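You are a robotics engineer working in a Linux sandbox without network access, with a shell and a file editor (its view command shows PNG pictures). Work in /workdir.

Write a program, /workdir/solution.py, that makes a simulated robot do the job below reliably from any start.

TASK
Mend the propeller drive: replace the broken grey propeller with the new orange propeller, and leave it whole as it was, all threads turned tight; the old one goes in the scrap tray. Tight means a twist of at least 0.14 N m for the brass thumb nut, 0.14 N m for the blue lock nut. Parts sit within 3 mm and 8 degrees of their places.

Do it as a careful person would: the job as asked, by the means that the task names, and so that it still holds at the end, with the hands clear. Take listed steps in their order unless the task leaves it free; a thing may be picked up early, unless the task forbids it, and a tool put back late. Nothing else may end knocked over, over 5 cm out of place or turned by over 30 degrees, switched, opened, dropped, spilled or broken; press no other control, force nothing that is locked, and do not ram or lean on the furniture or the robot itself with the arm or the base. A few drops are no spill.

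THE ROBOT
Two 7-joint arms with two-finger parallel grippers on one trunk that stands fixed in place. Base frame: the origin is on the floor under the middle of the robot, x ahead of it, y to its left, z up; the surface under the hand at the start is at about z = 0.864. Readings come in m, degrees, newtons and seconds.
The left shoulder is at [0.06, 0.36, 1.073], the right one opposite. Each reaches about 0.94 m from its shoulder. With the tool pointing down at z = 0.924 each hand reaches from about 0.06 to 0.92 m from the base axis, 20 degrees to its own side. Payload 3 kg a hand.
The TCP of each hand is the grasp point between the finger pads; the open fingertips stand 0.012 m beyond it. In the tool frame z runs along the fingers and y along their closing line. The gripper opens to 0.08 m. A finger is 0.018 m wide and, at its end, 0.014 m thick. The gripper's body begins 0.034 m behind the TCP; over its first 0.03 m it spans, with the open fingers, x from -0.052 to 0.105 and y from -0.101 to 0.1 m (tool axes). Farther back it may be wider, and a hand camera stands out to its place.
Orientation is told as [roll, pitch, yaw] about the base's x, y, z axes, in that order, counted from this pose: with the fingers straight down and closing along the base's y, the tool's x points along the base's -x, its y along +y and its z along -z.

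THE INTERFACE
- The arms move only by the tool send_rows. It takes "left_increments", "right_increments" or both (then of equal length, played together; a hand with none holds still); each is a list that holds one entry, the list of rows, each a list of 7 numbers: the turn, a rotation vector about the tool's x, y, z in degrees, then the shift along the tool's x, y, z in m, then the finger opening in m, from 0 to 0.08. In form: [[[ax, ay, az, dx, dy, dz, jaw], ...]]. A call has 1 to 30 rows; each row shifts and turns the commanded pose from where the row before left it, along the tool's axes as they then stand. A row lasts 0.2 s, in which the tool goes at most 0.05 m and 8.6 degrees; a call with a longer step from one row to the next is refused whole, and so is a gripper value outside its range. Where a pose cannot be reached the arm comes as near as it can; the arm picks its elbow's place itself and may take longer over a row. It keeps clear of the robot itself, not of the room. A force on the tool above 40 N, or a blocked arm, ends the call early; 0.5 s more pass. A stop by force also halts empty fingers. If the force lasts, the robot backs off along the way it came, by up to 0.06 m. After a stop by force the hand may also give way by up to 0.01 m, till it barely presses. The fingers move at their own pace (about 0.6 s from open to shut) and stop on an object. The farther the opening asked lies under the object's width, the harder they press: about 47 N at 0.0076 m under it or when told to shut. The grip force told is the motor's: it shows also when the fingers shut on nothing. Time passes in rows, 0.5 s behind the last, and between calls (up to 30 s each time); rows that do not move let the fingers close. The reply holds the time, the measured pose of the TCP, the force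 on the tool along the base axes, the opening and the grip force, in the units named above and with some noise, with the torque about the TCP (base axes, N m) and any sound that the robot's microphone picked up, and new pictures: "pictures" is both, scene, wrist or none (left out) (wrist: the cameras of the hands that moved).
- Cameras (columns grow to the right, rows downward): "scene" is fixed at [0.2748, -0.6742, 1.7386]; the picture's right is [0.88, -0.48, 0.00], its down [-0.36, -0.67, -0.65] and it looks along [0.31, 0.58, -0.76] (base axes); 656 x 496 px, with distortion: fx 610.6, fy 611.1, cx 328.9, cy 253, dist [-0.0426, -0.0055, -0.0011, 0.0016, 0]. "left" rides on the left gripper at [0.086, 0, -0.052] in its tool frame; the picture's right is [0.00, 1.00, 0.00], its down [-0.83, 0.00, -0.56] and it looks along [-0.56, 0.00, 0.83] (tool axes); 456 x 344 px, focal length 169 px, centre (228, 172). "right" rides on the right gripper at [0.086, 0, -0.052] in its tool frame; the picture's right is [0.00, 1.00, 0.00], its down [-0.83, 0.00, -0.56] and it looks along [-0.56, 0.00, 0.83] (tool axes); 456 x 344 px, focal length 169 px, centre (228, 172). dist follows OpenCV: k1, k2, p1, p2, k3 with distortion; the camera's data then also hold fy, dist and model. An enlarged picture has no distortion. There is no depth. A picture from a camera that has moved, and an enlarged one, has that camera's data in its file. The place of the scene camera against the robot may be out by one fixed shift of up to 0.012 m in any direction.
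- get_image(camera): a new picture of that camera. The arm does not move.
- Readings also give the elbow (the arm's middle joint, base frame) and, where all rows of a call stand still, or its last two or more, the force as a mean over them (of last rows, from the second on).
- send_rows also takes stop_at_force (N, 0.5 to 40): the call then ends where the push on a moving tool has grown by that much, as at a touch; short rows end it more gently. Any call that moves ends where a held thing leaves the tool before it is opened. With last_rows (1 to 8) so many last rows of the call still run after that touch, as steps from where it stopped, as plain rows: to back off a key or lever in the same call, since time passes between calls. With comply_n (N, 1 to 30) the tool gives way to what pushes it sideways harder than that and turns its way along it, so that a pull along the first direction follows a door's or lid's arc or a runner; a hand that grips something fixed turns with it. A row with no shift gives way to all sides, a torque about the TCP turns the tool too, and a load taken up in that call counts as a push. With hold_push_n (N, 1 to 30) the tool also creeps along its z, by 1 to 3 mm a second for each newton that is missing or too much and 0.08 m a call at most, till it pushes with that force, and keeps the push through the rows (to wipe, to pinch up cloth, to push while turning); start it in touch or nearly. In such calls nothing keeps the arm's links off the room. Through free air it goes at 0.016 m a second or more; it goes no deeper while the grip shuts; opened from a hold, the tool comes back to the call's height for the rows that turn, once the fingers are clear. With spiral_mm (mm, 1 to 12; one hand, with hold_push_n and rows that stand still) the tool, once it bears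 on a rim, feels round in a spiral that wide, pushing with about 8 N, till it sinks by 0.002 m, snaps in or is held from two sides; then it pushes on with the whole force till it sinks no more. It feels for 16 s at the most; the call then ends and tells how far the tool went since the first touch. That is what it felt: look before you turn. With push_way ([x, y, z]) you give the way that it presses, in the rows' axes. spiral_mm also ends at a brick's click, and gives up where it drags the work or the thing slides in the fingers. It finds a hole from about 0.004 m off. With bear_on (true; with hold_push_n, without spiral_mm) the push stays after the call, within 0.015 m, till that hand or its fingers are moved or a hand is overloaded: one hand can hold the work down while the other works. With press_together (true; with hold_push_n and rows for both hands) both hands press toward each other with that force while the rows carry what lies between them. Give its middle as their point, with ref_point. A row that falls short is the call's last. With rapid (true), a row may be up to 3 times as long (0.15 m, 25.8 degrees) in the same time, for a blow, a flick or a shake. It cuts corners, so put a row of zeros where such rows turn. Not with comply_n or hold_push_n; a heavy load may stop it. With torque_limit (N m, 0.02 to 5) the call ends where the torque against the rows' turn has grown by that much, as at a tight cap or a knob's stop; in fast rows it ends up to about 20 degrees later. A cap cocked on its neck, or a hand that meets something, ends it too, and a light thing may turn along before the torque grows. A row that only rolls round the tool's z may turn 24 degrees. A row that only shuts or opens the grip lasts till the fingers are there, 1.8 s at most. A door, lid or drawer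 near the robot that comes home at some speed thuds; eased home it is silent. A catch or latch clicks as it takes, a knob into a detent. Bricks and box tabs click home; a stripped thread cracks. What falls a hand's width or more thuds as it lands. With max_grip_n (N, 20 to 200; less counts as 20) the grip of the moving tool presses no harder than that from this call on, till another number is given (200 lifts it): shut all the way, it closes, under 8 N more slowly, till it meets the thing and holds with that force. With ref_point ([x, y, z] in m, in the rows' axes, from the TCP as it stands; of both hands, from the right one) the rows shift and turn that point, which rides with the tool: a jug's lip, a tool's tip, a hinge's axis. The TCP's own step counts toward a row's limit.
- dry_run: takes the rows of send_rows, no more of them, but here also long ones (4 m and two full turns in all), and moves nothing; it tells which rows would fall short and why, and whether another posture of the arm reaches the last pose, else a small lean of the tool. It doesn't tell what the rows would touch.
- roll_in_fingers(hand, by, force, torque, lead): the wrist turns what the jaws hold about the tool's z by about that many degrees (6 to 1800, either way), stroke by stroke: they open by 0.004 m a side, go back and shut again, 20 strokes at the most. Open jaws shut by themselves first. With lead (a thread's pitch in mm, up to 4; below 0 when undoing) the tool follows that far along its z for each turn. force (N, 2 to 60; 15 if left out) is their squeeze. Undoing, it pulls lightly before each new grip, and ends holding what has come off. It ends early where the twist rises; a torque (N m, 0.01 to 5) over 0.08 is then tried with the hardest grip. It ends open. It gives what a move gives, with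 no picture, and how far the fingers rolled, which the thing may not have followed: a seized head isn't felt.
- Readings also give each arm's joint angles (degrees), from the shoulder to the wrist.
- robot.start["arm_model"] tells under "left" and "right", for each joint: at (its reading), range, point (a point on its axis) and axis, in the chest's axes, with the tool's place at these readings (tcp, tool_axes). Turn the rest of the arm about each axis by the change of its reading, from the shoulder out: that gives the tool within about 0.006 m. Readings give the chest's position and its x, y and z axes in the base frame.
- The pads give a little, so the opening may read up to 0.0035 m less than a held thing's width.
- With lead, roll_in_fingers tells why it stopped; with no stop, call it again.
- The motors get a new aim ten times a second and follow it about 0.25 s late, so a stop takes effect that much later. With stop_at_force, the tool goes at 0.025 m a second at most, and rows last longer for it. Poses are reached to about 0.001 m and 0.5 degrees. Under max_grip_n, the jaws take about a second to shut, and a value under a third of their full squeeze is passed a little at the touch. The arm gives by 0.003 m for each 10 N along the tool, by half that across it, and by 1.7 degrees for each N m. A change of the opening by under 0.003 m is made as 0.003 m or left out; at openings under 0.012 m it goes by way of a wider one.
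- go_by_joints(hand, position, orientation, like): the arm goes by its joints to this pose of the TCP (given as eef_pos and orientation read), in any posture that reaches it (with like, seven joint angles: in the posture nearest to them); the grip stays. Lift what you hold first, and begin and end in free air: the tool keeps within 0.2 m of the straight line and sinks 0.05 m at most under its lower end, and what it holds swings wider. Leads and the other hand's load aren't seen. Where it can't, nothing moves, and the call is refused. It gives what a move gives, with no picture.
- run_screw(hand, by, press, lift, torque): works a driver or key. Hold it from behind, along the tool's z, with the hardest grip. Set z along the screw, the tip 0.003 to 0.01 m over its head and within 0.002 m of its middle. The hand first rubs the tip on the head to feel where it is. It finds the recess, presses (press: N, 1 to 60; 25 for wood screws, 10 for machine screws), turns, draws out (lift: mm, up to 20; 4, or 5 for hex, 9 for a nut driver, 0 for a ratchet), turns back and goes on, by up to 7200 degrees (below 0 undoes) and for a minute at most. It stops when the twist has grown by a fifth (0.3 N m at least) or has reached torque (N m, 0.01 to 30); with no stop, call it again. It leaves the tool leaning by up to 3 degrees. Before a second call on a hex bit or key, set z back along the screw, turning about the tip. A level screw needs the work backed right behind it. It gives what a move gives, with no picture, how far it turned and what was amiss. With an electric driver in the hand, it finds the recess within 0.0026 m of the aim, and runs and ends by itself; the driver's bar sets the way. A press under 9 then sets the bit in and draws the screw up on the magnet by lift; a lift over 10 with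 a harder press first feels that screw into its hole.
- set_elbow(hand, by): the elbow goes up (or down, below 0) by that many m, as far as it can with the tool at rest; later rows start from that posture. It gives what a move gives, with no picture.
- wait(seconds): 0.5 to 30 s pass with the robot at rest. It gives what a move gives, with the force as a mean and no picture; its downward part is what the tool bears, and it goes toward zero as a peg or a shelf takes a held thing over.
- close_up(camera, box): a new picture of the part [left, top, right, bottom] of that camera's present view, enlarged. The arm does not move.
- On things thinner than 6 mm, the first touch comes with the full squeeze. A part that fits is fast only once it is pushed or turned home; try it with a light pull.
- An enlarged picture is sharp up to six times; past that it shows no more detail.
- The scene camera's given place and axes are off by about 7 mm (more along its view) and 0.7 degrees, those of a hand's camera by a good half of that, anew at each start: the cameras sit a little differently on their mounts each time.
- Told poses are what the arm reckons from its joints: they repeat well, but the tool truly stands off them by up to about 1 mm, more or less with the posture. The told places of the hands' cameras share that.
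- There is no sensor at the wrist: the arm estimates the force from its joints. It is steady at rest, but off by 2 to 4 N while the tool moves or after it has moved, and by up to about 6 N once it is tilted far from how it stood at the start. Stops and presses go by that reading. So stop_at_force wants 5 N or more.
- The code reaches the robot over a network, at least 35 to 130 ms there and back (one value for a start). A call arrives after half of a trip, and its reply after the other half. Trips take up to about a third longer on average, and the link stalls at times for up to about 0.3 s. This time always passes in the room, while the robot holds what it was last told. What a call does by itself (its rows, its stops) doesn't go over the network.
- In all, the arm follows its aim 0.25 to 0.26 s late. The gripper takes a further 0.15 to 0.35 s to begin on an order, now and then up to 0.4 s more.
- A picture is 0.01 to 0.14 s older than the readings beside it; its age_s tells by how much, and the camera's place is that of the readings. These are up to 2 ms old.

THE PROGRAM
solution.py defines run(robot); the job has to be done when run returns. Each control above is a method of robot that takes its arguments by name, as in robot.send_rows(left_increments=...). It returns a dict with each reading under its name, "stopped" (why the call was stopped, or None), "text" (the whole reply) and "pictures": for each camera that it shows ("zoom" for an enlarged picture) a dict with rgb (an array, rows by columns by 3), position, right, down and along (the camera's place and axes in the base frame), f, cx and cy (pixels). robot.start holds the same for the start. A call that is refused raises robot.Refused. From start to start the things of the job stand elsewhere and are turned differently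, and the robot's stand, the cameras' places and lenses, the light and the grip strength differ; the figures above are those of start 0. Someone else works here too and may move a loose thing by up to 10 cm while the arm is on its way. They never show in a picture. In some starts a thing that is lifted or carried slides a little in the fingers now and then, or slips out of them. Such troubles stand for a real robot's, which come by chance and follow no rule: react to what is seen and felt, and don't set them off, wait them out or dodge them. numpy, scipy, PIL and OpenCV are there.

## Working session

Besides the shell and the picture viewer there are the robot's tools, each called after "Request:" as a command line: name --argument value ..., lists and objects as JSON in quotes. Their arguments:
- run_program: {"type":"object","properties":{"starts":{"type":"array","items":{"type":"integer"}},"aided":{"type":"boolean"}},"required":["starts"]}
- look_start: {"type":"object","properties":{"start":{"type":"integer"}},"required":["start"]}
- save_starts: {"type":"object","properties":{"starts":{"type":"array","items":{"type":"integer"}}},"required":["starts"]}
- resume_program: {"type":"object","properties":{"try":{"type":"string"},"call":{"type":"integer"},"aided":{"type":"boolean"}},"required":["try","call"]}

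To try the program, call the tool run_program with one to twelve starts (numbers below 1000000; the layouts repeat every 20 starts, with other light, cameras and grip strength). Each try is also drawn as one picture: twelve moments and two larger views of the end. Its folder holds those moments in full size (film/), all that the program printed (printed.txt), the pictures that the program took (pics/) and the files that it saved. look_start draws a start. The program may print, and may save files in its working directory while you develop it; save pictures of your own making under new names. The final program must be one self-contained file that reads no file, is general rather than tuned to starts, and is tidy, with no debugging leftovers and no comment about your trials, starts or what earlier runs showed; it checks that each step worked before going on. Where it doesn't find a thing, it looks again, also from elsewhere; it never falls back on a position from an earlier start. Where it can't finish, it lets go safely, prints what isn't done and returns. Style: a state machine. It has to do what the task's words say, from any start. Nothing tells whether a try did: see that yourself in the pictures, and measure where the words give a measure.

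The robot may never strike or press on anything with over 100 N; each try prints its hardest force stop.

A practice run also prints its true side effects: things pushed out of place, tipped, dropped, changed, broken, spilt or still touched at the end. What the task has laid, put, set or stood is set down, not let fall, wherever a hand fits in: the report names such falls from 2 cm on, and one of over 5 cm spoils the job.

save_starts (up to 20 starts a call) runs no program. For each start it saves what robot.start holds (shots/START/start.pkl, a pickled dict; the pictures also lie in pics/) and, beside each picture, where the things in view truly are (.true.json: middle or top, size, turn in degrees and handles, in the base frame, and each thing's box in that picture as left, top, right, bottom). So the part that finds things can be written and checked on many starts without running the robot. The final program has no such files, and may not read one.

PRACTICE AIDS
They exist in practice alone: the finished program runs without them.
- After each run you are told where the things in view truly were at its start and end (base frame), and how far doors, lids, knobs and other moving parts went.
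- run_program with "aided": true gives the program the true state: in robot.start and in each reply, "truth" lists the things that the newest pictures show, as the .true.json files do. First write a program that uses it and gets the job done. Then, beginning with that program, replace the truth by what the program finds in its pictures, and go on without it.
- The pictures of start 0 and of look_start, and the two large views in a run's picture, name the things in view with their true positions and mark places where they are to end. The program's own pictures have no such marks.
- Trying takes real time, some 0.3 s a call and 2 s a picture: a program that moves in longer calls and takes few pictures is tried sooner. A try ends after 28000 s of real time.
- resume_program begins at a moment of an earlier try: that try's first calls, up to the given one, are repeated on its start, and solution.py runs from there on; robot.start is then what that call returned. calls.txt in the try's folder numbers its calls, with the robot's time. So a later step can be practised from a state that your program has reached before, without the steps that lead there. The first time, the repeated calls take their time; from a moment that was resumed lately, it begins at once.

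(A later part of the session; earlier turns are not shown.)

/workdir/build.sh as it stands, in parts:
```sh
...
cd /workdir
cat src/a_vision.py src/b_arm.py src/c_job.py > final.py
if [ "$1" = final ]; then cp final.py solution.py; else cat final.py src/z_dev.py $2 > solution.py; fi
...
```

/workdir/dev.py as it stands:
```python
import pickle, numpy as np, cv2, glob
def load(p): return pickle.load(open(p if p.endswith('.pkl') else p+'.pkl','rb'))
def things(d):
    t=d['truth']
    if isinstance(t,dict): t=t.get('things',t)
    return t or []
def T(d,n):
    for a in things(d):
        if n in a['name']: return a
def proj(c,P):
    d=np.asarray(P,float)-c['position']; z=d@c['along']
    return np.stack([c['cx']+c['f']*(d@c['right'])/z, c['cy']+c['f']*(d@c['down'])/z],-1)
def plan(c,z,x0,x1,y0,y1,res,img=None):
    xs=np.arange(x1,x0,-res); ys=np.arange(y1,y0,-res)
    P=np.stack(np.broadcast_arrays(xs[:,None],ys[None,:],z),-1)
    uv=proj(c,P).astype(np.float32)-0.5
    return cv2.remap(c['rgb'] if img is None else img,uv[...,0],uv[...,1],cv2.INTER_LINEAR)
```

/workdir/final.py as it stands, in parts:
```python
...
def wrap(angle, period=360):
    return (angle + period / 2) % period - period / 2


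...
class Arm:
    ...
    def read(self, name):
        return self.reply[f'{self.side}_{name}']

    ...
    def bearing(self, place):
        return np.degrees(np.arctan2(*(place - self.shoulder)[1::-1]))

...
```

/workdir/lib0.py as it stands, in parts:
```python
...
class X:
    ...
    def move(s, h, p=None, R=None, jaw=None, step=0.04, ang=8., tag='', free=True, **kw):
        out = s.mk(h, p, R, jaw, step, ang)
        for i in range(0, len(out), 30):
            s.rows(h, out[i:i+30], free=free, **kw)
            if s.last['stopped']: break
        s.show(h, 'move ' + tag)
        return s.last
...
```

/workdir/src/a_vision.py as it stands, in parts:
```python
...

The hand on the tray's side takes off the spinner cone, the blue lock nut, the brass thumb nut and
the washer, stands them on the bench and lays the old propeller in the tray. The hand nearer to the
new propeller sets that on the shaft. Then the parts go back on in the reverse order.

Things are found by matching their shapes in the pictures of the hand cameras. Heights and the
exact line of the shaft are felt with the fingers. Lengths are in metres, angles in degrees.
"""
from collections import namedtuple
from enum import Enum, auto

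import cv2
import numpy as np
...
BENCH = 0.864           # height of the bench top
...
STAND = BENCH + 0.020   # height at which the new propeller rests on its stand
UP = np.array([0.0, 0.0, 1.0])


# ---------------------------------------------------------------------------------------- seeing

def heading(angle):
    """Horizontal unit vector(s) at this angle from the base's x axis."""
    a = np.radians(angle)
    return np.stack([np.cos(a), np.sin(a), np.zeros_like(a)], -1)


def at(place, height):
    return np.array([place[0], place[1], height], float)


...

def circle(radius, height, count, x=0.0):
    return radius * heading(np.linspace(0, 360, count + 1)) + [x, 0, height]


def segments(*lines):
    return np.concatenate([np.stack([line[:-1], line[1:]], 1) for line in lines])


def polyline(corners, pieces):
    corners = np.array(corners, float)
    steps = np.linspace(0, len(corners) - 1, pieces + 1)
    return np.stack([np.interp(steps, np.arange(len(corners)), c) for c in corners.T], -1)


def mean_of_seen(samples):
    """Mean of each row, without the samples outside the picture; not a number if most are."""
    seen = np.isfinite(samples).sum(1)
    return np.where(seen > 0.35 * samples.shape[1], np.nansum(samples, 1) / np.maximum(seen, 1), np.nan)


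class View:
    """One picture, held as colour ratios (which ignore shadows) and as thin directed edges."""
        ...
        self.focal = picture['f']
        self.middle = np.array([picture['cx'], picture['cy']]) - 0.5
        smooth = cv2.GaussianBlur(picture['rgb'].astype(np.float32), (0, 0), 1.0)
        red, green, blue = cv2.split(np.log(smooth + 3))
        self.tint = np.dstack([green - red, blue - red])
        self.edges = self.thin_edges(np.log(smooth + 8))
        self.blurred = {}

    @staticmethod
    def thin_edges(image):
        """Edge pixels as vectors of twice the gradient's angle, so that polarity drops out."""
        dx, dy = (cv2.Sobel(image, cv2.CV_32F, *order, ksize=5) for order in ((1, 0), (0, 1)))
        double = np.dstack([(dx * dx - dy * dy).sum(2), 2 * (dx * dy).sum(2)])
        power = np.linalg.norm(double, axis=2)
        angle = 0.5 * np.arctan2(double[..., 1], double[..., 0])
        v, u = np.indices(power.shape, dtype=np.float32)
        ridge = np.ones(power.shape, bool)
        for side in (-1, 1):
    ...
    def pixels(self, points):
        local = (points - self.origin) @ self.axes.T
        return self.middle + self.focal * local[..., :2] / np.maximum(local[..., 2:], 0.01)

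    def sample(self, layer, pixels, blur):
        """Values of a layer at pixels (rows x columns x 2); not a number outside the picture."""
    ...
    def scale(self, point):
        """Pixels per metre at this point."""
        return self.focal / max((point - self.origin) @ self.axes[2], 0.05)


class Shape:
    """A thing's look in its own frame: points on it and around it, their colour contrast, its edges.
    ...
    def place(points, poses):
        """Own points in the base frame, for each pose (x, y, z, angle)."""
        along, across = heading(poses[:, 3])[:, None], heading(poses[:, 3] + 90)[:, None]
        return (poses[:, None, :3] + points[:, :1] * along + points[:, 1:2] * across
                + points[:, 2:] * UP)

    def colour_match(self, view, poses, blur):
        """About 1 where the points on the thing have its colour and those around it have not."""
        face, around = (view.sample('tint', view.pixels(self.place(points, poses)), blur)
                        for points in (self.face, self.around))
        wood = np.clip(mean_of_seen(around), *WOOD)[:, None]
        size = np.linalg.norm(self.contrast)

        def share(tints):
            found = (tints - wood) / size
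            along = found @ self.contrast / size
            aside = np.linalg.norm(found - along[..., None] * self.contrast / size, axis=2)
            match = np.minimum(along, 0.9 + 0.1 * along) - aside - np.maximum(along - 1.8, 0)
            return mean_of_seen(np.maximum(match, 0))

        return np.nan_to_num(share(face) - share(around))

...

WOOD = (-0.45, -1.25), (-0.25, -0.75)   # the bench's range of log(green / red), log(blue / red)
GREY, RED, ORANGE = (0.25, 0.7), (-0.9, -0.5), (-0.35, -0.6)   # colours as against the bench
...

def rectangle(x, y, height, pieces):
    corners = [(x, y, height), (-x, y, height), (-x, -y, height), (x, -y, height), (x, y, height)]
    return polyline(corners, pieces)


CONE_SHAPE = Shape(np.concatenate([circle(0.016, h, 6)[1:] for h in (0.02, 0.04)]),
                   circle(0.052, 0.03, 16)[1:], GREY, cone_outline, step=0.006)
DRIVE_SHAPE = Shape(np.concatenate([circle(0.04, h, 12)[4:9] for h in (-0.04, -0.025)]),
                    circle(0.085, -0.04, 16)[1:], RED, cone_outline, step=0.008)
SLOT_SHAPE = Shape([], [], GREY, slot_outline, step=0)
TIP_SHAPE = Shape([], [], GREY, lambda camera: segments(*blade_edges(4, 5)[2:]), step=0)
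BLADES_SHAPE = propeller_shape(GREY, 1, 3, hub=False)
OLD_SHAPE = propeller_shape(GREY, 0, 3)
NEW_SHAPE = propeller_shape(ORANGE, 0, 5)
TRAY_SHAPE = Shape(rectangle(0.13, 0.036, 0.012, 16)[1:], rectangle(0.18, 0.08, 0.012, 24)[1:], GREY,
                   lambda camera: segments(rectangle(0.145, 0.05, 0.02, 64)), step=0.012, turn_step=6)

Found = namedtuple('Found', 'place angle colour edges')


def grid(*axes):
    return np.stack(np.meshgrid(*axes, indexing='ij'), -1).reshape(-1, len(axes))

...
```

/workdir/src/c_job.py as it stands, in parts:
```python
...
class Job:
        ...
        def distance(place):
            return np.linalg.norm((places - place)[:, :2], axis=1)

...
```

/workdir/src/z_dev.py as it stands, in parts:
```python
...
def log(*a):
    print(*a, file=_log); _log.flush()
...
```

View /workdir/v.png

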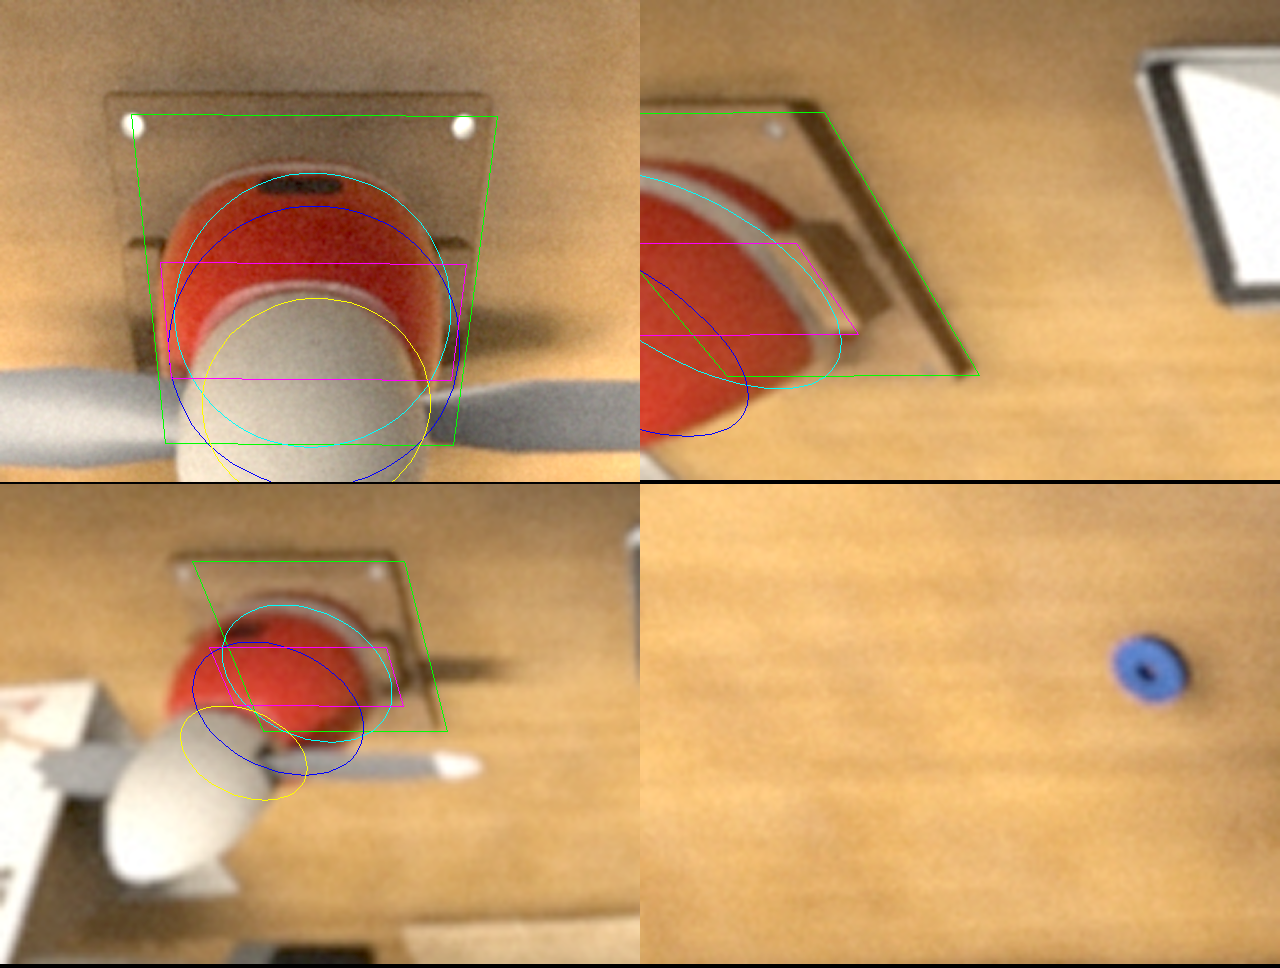

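```bash
cd /workdir && mkdir -p old && cp -r src old/src_v1 && python3 - <<'E'
s=open('src/a_vision.py').read()
a=s.index("WOOD = (-0.45"); 
head=s[:a]
head=head.replace('''The hand on the tray's side takes off the spinner cone, the blue lock nut, the brass thumb nut and
the washer, stands them on the bench and lays the old propeller in the tray. The hand nearer to the
new propeller sets that on the shaft. Then the parts go back on in the reverse order.
''','''The hand on the tray's side takes off the spinner cone, the blue lock nut, the brass thumb nut and
the washer, stands them on the bench and lays the old propeller in the tray. The hand nearer to the
new propeller sets that on the shaft. Then the parts go back on in the reverse order. A part that
gets lost is looked for, stood up or turned over if need be, and its step is taken up again.
''').replace("from collections import namedtuple\nfrom enum import Enum, auto\n","from enum import Enum, auto\nfrom typing import NamedTuple\n")
head=head.replace('''def circle(radius''','''def distance(places, place):
    """As seen from above."""
    return np.linalg.norm(np.subtract(places, place)[..., :2], axis=-1)


def circle(radius''')
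head=head.replace('''def mean_of_seen''','''def rectangle(x, y, height, pieces):
    corners = [(x, y, height), (-x, y, height), (-x, -y, height), (x, -y, height), (x, y, height)]
    return polyline(corners, pieces)


def revolved(profile, pieces, count):
    """Points on a round surface whose profile is given as (radius, height) corners."""
    return np.concatenate([circle(radius, height, count)[1:] for radius, height in polyline(profile, pieces)])


def placed(points, poses):
    """A thing's own points in the base frame, for a pose (x, y, z, angle) or for each of several."""
    poses = np.asarray(poses)[..., None, :]
    along, across = heading(poses[..., 3]), heading(poses[..., 3] + 90)
    return poses[..., :3] + points[:, :1] * along + points[:, 1:2] * across + points[:, 2:] * UP


def grid(*axes):
    return np.stack(np.meshgrid(*axes, indexing='ij'), -1).reshape(-1, len(axes))


def mean_of_seen''')
i=head.index("    @staticmethod\n    def place(points"); j=head.index("    def colour_match")
head=head[:i]+head[j:]
head=head.replace("self.place(","placed(")
head=head.replace('''UP = np.array([0.0, 0.0, 1.0])
''','''UP = np.array([0.0, 0.0, 1.0])

WOOD = (-0.45, -1.25), (-0.25, -0.75)   # the bench's range of log(green / red), log(blue / red)
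GREY, RED, ORANGE = (0.25, 0.7), (-0.9, -0.5), (-0.35, -0.6)   # colours as against the bench
BRASS, BLUE = (-0.05, -0.75), (0.8, 1.9)

BORE = 0.0043
CONE = np.array([(0.029, 0), (0.029, 0.016), (0.0275, 0.032), (0.024, 0.044), (0.020, 0.054),
                 (0.014, 0.064), (0.007, 0.071), (0, 0.074)])   # radius, height
COWL = np.array([(0.055, -0.1), (0.05, -0.072), (0.046, -0.04), (0.032, 0)])
BLADE = np.array([(0.016, 0.0062, 0.004), (0.035, 0.0088, 0.0045), (0.057, 0.0122, 0.004),
                  (0.076, 0.012, 0.0032), (0.095, 0.0105, 0.0022), (0.115, 0.007, 0.001)])
''')
tail='''def silhouette(surface, camera):
    """The hull of a surface as a camera above it sees it."""
    shadow = (surface[:, :2] - camera[:2]) * camera[2] / (camera[2] - surface[:, 2:])
    hull = cv2.convexHull((1000 * shadow).astype(np.float32), returnPoints=False)[:, 0]
    return segments(surface[np.append(hull, hull[0])])


def ring_shape(radius, height, contrast):
    edges = segments(circle(radius, height, 36), circle(BORE, height, 16))
    return Shape(circle(0.68 * radius, height, 10)[1:], circle(radius + 0.012, height / 2, 14)[1:],
                 contrast, lambda camera: edges, step=0.003)


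def lying_shape(profile, middle, contrast):
    """A round part on its side, with its top toward x and this height of it over the origin."""
    radius, length = profile[0][0], profile[-1][1]

    def lay(points):
        return (points[:, ::-1] - (middle, 0, radius)) * (1, 1, -1)

    def outline(camera):
        rim = lay(circle(*profile[0 if camera[0] < 0 else -1], 24))
        hull = silhouette(surface, camera)
        return hull if -middle < camera[0] < length - middle else np.concatenate([hull, segments(rim)])

    surface = lay(revolved(profile, 21, 48))
    face = grid(length * np.array([0.2, 0.4, 0.6]) - middle, radius * np.array([-0.4, 0, 0.4]), [radius])
    around = rectangle(length / 2 + 0.018, radius + 0.014, radius, 16)[1:] + (length / 2 - middle, 0, 0)
    return Shape(face, around, contrast, outline, step=radius / 4.5, turn_step=4)


def slot_outline(camera):
    """The rim of that slot in the cone's skirt which faces the camera."""
    side = 0 if camera[0] > 0 else 180
    rim = polyline([(-28.5, 0), (-27, 0.017), (27, 0.017), (28.5, 0)], 36)
    return segments(CONE[0, 0] * heading(side + rim[:, 0]) + rim[:, 1:] * UP)


def propeller_shape(contrast, first, last, hub=True):
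    """A propeller whose blades show between these two of their stations."""
    spots = [end * r for end in (-1, 1) for r in np.linspace(BLADE[first, 0] + 0.004, BLADE[last, 0] - 0.006, 5)]
    face = [(x, 0, 0.006) for x in spots]
    edge = polyline(BLADE[first:last + 1], 4 * (last - first))
    lines = [edge * [end, end * side, side] + 0.006 * UP for end in (-1, 1) for side in (-1, 1)]
    if hub:
        face += [(x, y, 0.012) for x in (-0.004, 0.004) for y in (-0.011, 0.011)]
        lines += [circle(0.0147, 0.012, 32), circle(BORE, 0.012, 16),
                  circle(0.0022, 0.012, 8, -0.0095), circle(0.0022, 0.012, 8, 0.0095)]
    edges = segments(*lines)
    return Shape(face, [(x, y, 0.006) for x in spots for y in (-0.026, 0.026)], contrast,
                 lambda camera: edges, step=0.006, turn_step=np.degrees(0.006 / spots[-1]))


CONE_SURFACE = revolved(CONE, 28, 72)
TRAY_RIM = rectangle(0.145, 0.05, 0.02, 64)
CONE_SHAPE = Shape(np.concatenate([circle(0.016, h, 6)[1:] for h in (0.02, 0.04)]), circle(0.052, 0.03, 16)[1:],
                   GREY, lambda camera: silhouette(CONE_SURFACE, camera), step=0.006)
DRIVE_SHAPE = Shape(np.concatenate([circle(0.04, h, 12)[4:9] for h in (-0.04, -0.025)]),
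                    circle(0.085, -0.04, 16)[1:], RED, CONE_SHAPE.outline, step=0.008)
SLOT_SHAPE = Shape([], [], GREY, slot_outline, step=0)
BLADES_SHAPE = propeller_shape(GREY, 1, 3, hub=False)
OLD_SHAPE = propeller_shape(GREY, 0, 3)
NEW_SHAPE = propeller_shape(ORANGE, 0, 5)
TRAY_SHAPE = Shape(rectangle(0.13, 0.036, 0.012, 16)[1:], rectangle(0.18, 0.08, 0.012, 24)[1:], GREY,
                   lambda camera: segments(TRAY_RIM), step=0.012, turn_step=6)


class Found(NamedTuple):
    place: np.ndarray
    angle: float
    colour: float
    edges: float

    @property
    def score(self):
        return self.colour + 2 * self.edges


def best(matches):
    return max(matches, key=lambda match: match.score)


def locate(views, shape, centre, reach, angles=None, free_depth=False, by_colour=True):
    """Best match of a shape whose foot is within reach (x, y) of centre: by colour, then by edges.

    With free_depth its size in the first view tells how far away it is, rather than its height.
    """
    def colour_match(poses, step):
        return np.mean([shape.colour_match(view, poses, min(0.4 * step * view.scale(centre), 3))
                        for view in views], 0) * by_colour

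    def edge_match(poses, step):
        return np.mean([shape.edge_match(view, poses, 0.8 * step * view.scale(poses[0, :3]))
                        for view in views], 0)

    spacing = shape.step if by_colour else shape.step / 2
    spans = [c + np.arange(-r, r + 1e-6, spacing) for c, r in zip(centre, reach)]
    poses = grid(*spans, [centre[2]], np.arange(0, 180, shape.turn_step or 180) if angles is None else angles)
    scores = np.concatenate([colour_match(chunk, spacing) if by_colour else edge_match(chunk, spacing / 2)
                             for chunk in np.array_split(poses, len(poses) // 8000 + 1)])
    near = np.arange(-3, 4.0)
    matches = []
    for _ in range(4):
        pose = poses[np.argmax(scores)]
        scores[distance(poses, pose) < 4 * shape.step] = -9
        moves = grid(near * shape.step, near * shape.step, [0], np.unique(near * shape.turn_step))
        if free_depth:
            ray = np.append(pose[:3] + shape.face.mean(0) - views[0].origin, 0)
            moves = np.concatenate([moves + 0.08 * k * ray for k in near])
        for share in (0.5, 0.25, 0.12, 0.06, 0.03)[0 if by_colour else 1:]:
            trials, step = pose + share * moves, share * shape.step
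            pose = trials[np.argmax(edge_match(trials, step) + 0.3 * colour_match(trials, step))]
        step = 0.2 * shape.step
        matches.append(Found(pose[:3], pose[3], colour_match(pose[None], step)[0],
                             edge_match(pose[None], step)[0]))
    return best(matches)


def crossing(origins, targets):
    """Where two lines of sight come nearest to each other, and by how much they miss."""
    rays = np.subtract(targets, origins)
    lengths = np.linalg.lstsq((rays * [[1], [-1]]).T, origins[1] - origins[0], rcond=None)[0]
    ends = origins + lengths[:, None] * rays
    return ends.mean(0), np.linalg.norm(ends[0] - ends[1])


def slot_angle(view, place):
    """Direction of the cone's slots, and how clearly one was seen."""
    poses = grid(*place[:, None], bearing(view.origin - place) + np.arange(-50, 50.1, 0.5))
    scores = SLOT_SHAPE.edge_match(view, poses, 0.0006 * view.scale(place))
    return poses[np.argmax(scores), 3], scores.max()


def is_wood(view, points):
    """For points in rows and columns: whether the view shows the bench's wood there."""
    tints = view.sample('tint', view.pixels(points), 1.5)
    return np.all(np.abs(tints - np.clip(tints, *WOOD)) < (0.14, 0.22), axis=2)


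def bare_bench(views):
    """Places on the bench, and how far each is from anything that no view shows as bare wood."""
    cell = 0.004
    xs, ys = np.arange(0.4, 1.0, cell), np.arange(-0.9, 0.9, cell)
    places = grid(xs, ys, [BENCH])
    wood = np.any([is_wood(view, places.reshape(len(xs), len(ys), 3)) for view in views], 0)
    wood = cv2.medianBlur(wood.astype(np.uint8), 3)
    return places, cell * cv2.distanceTransform(wood, cv2.DIST_L2, 5).ravel()
'''
head=head.replace('''def at(place''','''def bearing(vector):
    return np.degrees(np.arctan2(vector[1], vector[0]))


def at(place''')
open('src/a_vision.py','w').write(head+tail)
E
cat > t4.py <<'E'
exec(open('src/a_vision.py').read())
from dev import load,T,things
import glob,time
R={'blue':(0.0118,0.011,BLUE),'brass':(0.0133,0.011,BRASS),'washer':(0.0135,0.005,GREY)}
fs=['runs/018_start8/p011_pick_up_blue.pkl','runs/018_start8/p013_pick_up_blue.pkl']+sorted(glob.glob('runs/018_start4/p1[4-9]*_pick_up_brass.pkl'))[2:8]+sorted(glob.glob('runs/018_start[69]/p0*_pick_up_[bw]*.pkl'))+sorted(glob.glob('runs/018_start1[078]/p0*_pick_up_[bw]*.pkl'))
for f in fs:
    d=load(f); n=f.split('_')[-1][:-4]; a=T(d,n); r,h,c=R[n]
    if a is None or d['pic']['f']<300: continue
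    v=View(d['pic']); p=at(a['centre'],BENCH)+(0.004,-0.003,0)
    t=time.time(); m=locate([v],ring_shape(r,h,c),p,(0.03,0.03)); t1=time.time()
    L=lying_shape([(r,0),(r,h)],h/2,c)
    l=best(locate([v],L,m.place,(0.006,0.006),[k]) for k in range(0,180,15))
    print(f[5:],a['centre'],a['yaw'],a['tilt'],'flat %.2f %.2f'%(m.colour,m.edges),'lying',np.round(l.place,3),'%.0f %.2f %.2f'%(l.angle,l.colour,l.edges),'%.1f %.1f'%(t1-t,time.time()-t1))
E
python3 t4.py
```

```text
018_start8/p011_pick_up_blue.pkl [0.757, 0.21, 0.876] 59.0 90 flat 0.85 0.41 lying [0.762 0.209 0.864] 148 0.88 0.80 0.0 1.1
018_start8/p013_pick_up_blue.pkl [0.757, 0.21, 0.876] 59.0 90 flat 0.85 0.35 lying [0.762 0.209 0.864] 149 0.87 0.80 0.0 1.2
018_start4/p147_pick_up_brass.pkl [0.761, 0.188, 0.869] 42.0 180 flat 0.69 0.41 lying [0.754 0.191 0.864] 161 0.76 0.26 0.0 1.2
018_start4/p150_pick_up_brass.pkl [0.762, 0.188, 0.869] -160.0 180 flat 0.72 0.46 lying [0.759 0.19  0.864] -5 0.76 0.23 0.0 1.2
018_start4/p153_pick_up_brass.pkl [0.762, 0.188, 0.869] -15.0 180 flat 0.70 0.45 lying [0.76  0.189 0.864] 162 0.77 0.23 0.0 1.1
018_start4/p156_pick_up_brass.pkl [0.762, 0.188, 0.869] 143.0 180 flat 0.69 0.46 lying [0.756 0.191 0.864] 161 0.69 0.29 0.0 1.1
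018_start6/p022_pick_up_washer.pkl [0.776, 0.432, 0.866] -1.0 0 flat 0.88 0.61 lying [0.764 0.426 0.864] -3 0.83 0.24 0.0 1.1
018_start6/p023_pick_up_brass.pkl [0.764, 0.36, 0.869] -16.0 0 flat 0.94 0.55 lying [0.753 0.355 0.864] -4 0.92 0.21 0.0 1.1
018_start6/p024_pick_up_blue.pkl [0.768, 0.284, 0.869] -17.0 0 flat 0.98 0.79 lying [0.762 0.281 0.864] 23 0.84 0.33 0.0 1.1
018_start9/p023_pick_up_washer.pkl [0.774, 0.436, 0.866] 0.0 0 flat 0.91 0.71 lying [0.767 0.436 0.864] 8 0.87 0.31 0.0 1.1
018_start9/p024_pick_up_brass.pkl [0.774, 0.359, 0.869] -18.0 0 flat 0.97 0.64 lying [0.767 0.364 0.864] -6 0.96 0.32 0.0 1.1
018_start9/p026_pick_up_brass.pkl [0.773, 0.386, 0.869] -19.0 0 flat 0.94 0.56 lying [0.767 0.389 0.864] 6 0.95 0.32 0.0 1.1
018_start9/p027_pick_up_blue.pkl [0.773, 0.283, 0.869] -18.0 0 flat 0.95 0.77 lying [0.771 0.287 0.864] 26 0.80 0.46 0.0 1.1
018_start10/p020_pick_up_washer.pkl [0.775, 0.419, 0.866] 0.0 0 flat 0.90 0.56 lying [0.767 0.417 0.864] 0 0.88 0.29 0.0 1.1
018_start10/p022_pick_up_washer.pkl [0.828, 0.39, 0.866] 1.0 0 flat 0.89 0.68 lying [0.818 0.392 0.864] 9 0.91 0.29 0.0 1.2
018_start10/p023_pick_up_brass.pkl [0.768, 0.359, 0.869] -86.0 0 flat 0.97 0.51 lying [0.76  0.359 0.864] 11 0.94 0.25 0.0 1.1
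018_start10/p024_pick_up_blue.pkl [0.772, 0.283, 0.869] -16.0 0 flat 0.99 0.67 lying [0.765 0.282 0.864] -1 0.98 0.28 0.0 1.1
018_start17/p021_pick_up_washer.pkl [0.777, 0.211, 0.866] 1.0 0 flat 0.83 0.83 lying [0.769 0.212 0.864] 155 0.81 0.35 0.0 1.1
018_start17/p022_pick_up_brass.pkl [0.778, 0.359, 0.869] -13.0 0 flat 0.89 0.67 lying [0.773 0.36  0.864] -7 0.88 0.28 0.0 1.1
018_start17/p023_pick_up_blue.pkl [0.778, 0.283, 0.869] -13.0 0 flat 0.98 0.84 lying [0.778 0.285 0.864] 27 0.83 0.39 0.0 1.1
018_start18/p024_pick_up_washer.pkl [0.775, 0.432, 0.866] 0.0 0 flat 0.91 0.83 lying [0.766 0.434 0.864] 5 0.84 0.31 0.0 1.1
018_start18/p025_pick_up_brass.pkl [0.773, 0.36, 0.869] -17.0 0 flat 0.94 0.63 lying [0.766 0.364 0.864] -4 0.94 0.24 0.0 1.1
018_start18/p026_pick_up_blue.pkl [0.772, 0.284, 0.869] -18.0 0 flat 0.99 0.84 lying [0.767 0.283 0.864] 24 0.97 0.31 0.0 1.1
```

```bash
cd /workdir && cat > src/b_arm.py <<'E'


# ---------------------------------------------------------------------------------------- moving

FINGERS_DOWN = np.diag([-1.0, 1.0, -1.0])
FINGERTIPS = 0.012   # how far they stand beyond the TCP
PALM = 0.034         # how far it lies behind the TCP
WRIST = 0.21         # how far it lies behind the TCP
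REACH = 0.795        # from the shoulder to the wrist
WIDE_OPEN = 0.08
STROKE = 288         # the turn that the wrist gives a nut in one grip


class Setback(Exception):
    """A step did not work out."""


def tool_axes(yaw, tilt=(0, 0)):
    """Fingers down and turned by yaw, then tilted about the tool's x and y."""
    return (Rotation.from_euler('z', yaw, degrees=True).as_matrix() @ FINGERS_DOWN
            @ Rotation.from_rotvec([*tilt, 0], degrees=True).as_matrix())


def turn_between(axes, other):
    return Rotation.from_matrix(axes.T @ other).as_rotvec(degrees=True)


def shift_row(jaw, advance=0.0):
    return [[0, 0, 0, 0, 0, advance, jaw]]


def roll_rows(jaw, turn, advance=0.0, step=24):
    """Rows that roll the tool clockwise, as seen from above, while it goes down by advance."""
    count = max(1, int(np.ceil(abs(turn) / step - 1e-9)))
    return [[0, 0, turn / count, 0, 0, advance / count, jaw]] * count


class Arm:
    """One arm with its hand and camera. Rows build on the commanded pose, which is kept as the aim."""

    def __init__(self, robot, side):
        self.robot, self.side, self.reply = robot, side, robot.start
        self.sign = 1 if side == 'left' else -1
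        self.shoulder = np.add(robot.start['chest position'], robot.start['arm_model'][side]['point'][0])
        self.load = None      # the part in the fingers
        self.shaft = None     # where this arm reckons the drive's shaft to stand
        self.tilt = (0, 0)    # that the next moves give the hand
        self.aim_as_measured()
        lens = robot.start['pictures'][side]
        self.lens_place = self.axes.T @ (lens['position'] - self.position)
        self.lens_axes = np.array([lens['right'], lens['down'], lens['along']]) @ self.axes
        self.lens_size, self.focal = np.array(lens['rgb'].shape[1::-1]), lens['f']
        self.lens_shift = np.zeros(3)   # how far the camera truly is from its told place, in tool axes

    def read(self, name):
        return self.reply[f'{self.side}_{name}']

    @property
    def position(self):
        return np.array(self.read('eef_pos'))

    @property
    def axes(self):
        return Rotation.from_euler('xyz', self.read('orientation'), degrees=True).as_matrix() @ FINGERS_DOWN

    def middle_yaw(self, place):
        """The yaw at which the wrist is in the middle of its range when the hand is at this place."""
        return bearing(place - self.shoulder) - 45 * self.sign

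    def yaws_along(self, angle, place, period=180):
        """The yaws in the wrist's range that repeat this angle with this period, the handiest first."""
        middle = self.middle_yaw(place)
        yaws = middle + wrap(angle + np.arange(0, 360, period) - middle)
        return sorted(yaws[abs(yaws - middle) < 150], key=lambda yaw: abs(yaw - middle + 20 * self.sign))

    def yaw_along(self, angle, place):
        return self.yaws_along(angle, place)[0]

    def aim_as_measured(self):
        self.aim, self.aim_axes, self.arrivals = self.position, self.axes, 1
        wrist = bearing(self.aim - self.shoulder) + self.sign * self.read('joint angles')[6]
        _, _, z, w = Rotation.from_matrix(self.aim_axes @ FINGERS_DOWN).as_quat()
        self.yaw = wrist + wrap(2 * np.degrees(np.arctan2(z, w)) - wrist)
        self.jaw = 0.0 if self.read('grasp_force') > 5 else min(self.read('width'), WIDE_OPEN)

    def send(self, rows, **options):
        """Play rows; tells whether a touch that was asked for ended them."""
        rows, start = np.array(rows, float), self.aim
        self.reply = self.robot.send_rows(**{self.side + '_increments': [rows.tolist()]}, **options)
        for row in rows:
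            self.aim = self.aim + self.aim_axes @ row[3:6]
            self.yaw += self.aim_axes[2] @ row[:3]
            self.aim_axes = self.aim_axes @ Rotation.from_rotvec(row[:3], degrees=True).as_matrix()
        self.jaw = rows[-1, 6]
        stopped = self.reply['stopped'] or ''
        touched = 'as much as was asked' in stopped
        if touched:
            way = self.aim - start
            self.aim = start + way * ((self.position - start) @ way) / max(way @ way, 1e-12)
        elif stopped or 'hold_push_n' in options:
            self.aim_as_measured()
        if self.load and ('left the tool' in stopped or self.read('width') < self.load.widths[0]):
            lost, self.load = self.load, None
            raise Setback(f'the {lost.name} slipped out of the fingers')
        if stopped and not touched and 'spiral_mm' not in options:
            raise Setback(f'the {self.side} arm was stopped: {stopped}')
        return touched

    def go(self, position, yaw=None, jaw=None, step=0.048, via=(), **options):
        """Move in straight lines; tells whether a touch that was asked for ended the move."""
        yaw = self.yaw if yaw is None else yaw
        jaw = self.jaw if jaw is None else jaw
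        tilt = turn_between(tool_axes(self.yaw), self.aim_axes)[:2]
        if abs(yaw - self.yaw) > 20 and np.linalg.norm(tilt) < 8:
            self.turn_to(yaw, jaw)
            tilt = turn_between(tool_axes(self.yaw), self.aim_axes)[:2]
        turning_rows = (abs(yaw - self.yaw) + np.linalg.norm(self.tilt - tilt)) / 7.5
        path = [self.aim]
        for stop in (*via, position):
            count = max(np.linalg.norm(stop - path[-1]) / step, turning_rows if stop is position else 0)
            path.extend(np.linspace(path[-1], stop, int(count) + 2)[1:])
        angles = np.linspace([self.yaw, *tilt], [yaw, *self.tilt], len(path))
        axes = [self.aim_axes] + [tool_axes(row[0], row[1:]) for row in angles[1:]]
        rows = [[*turn_between(axes[i], axes[i + 1]), *axes[i].T @ (path[i + 1] - path[i]), jaw]
                for i in range(len(path) - 1)]
        for first in range(0, len(rows), 30):
            if self.send(rows[first:first + 30], **options):
                return True
        self.yaw = yaw
        return False

    def turn_to(self, yaw, jaw=None):
        self.send(roll_rows(self.jaw if jaw is None else jaw, self.yaw - yaw))

    def arrive(self, position, yaw=None, jaw=None, **options):
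        """Move through free air; the pose that is reached refines the reckoning of the aim."""
        self.go(position, yaw, jaw, **options)
        miss = self.position - self.aim
        if np.linalg.norm(miss) > 0.006:
            self.aim_as_measured()
            raise Setback(f'the {self.side} arm does not reach {np.round(position, 3)}')
        self.arrivals += 1
        share = max(1 / self.arrivals, 0.15)
        self.aim = self.aim + share * miss
        twist = share * turn_between(self.aim_axes, self.axes)
        self.aim_axes = self.aim_axes @ Rotation.from_rotvec(twist, degrees=True).as_matrix()

    def rise_to(self, height):
        if self.aim[2] < height - 0.005:
            self.go(at(self.aim, height), step=0.03)

    def travel(self, place, height, yaw=None, jaw=None):
        """Go up to this height if need be, then over to the place."""
        self.rise_to(height)
        self.arrive(at(place, height), yaw, jaw)

    def back_off(self, length, step=0.01):
        self.go(self.aim - length * self.aim_axes[:, 2], step=step)

    def feel(self, target, step=0.002, force=5):
        """Move gently; tells whether the hand met something. A touch counts once it repeats."""
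        left_at_touch = np.inf
        while True:
            stopped = self.go(target, step=step, stop_at_force=force)
            left = np.linalg.norm(target - self.position)
            if left > left_at_touch - 0.001:
                return True
            if not stopped:
                return False
            left_at_touch = left

    def feel_down(self, lowest, **options):
        return self.feel(at(self.aim, lowest), **options)

    def squeeze(self, force=200):
        self.send(shift_row(0), max_grip_n=force)
        return self.read('width')

    def grip(self, part):
        width = self.squeeze()
        if not part.widths[0] < width < part.widths[1]:
            self.release(part.opening)
            raise Setback(f'the fingers missed the {part.name}')
        self.load = part

    def release(self, opening):
        self.load = None
        self.send(shift_row(opening))

    def look(self, point=None, radius=None):
        """A view from the hand's camera, enlarged to this radius about a point if that is given."""
        if point is None:
            picture = self.robot.get_image(camera=self.side)['pictures'][self.side]
        else:
            local = self.lens_axes @ (self.axes.T @ (point - self.position) - self.lens_place)
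            half = self.lens_size * np.clip(radius * self.focal / local[2] / self.lens_size[1], 1 / 12, 1 / 2)
            middle = np.clip(self.lens_size / 2 + self.focal * local[:2] / local[2], half, self.lens_size - half)
            box = [int(round(edge)) for edge in (*(middle - half), *(middle + half))]
            picture = self.robot.close_up(camera=self.side, box=box)['pictures']['zoom']
        return View(picture, self.axes @ self.lens_shift)
E
```

```text
(no output)
```

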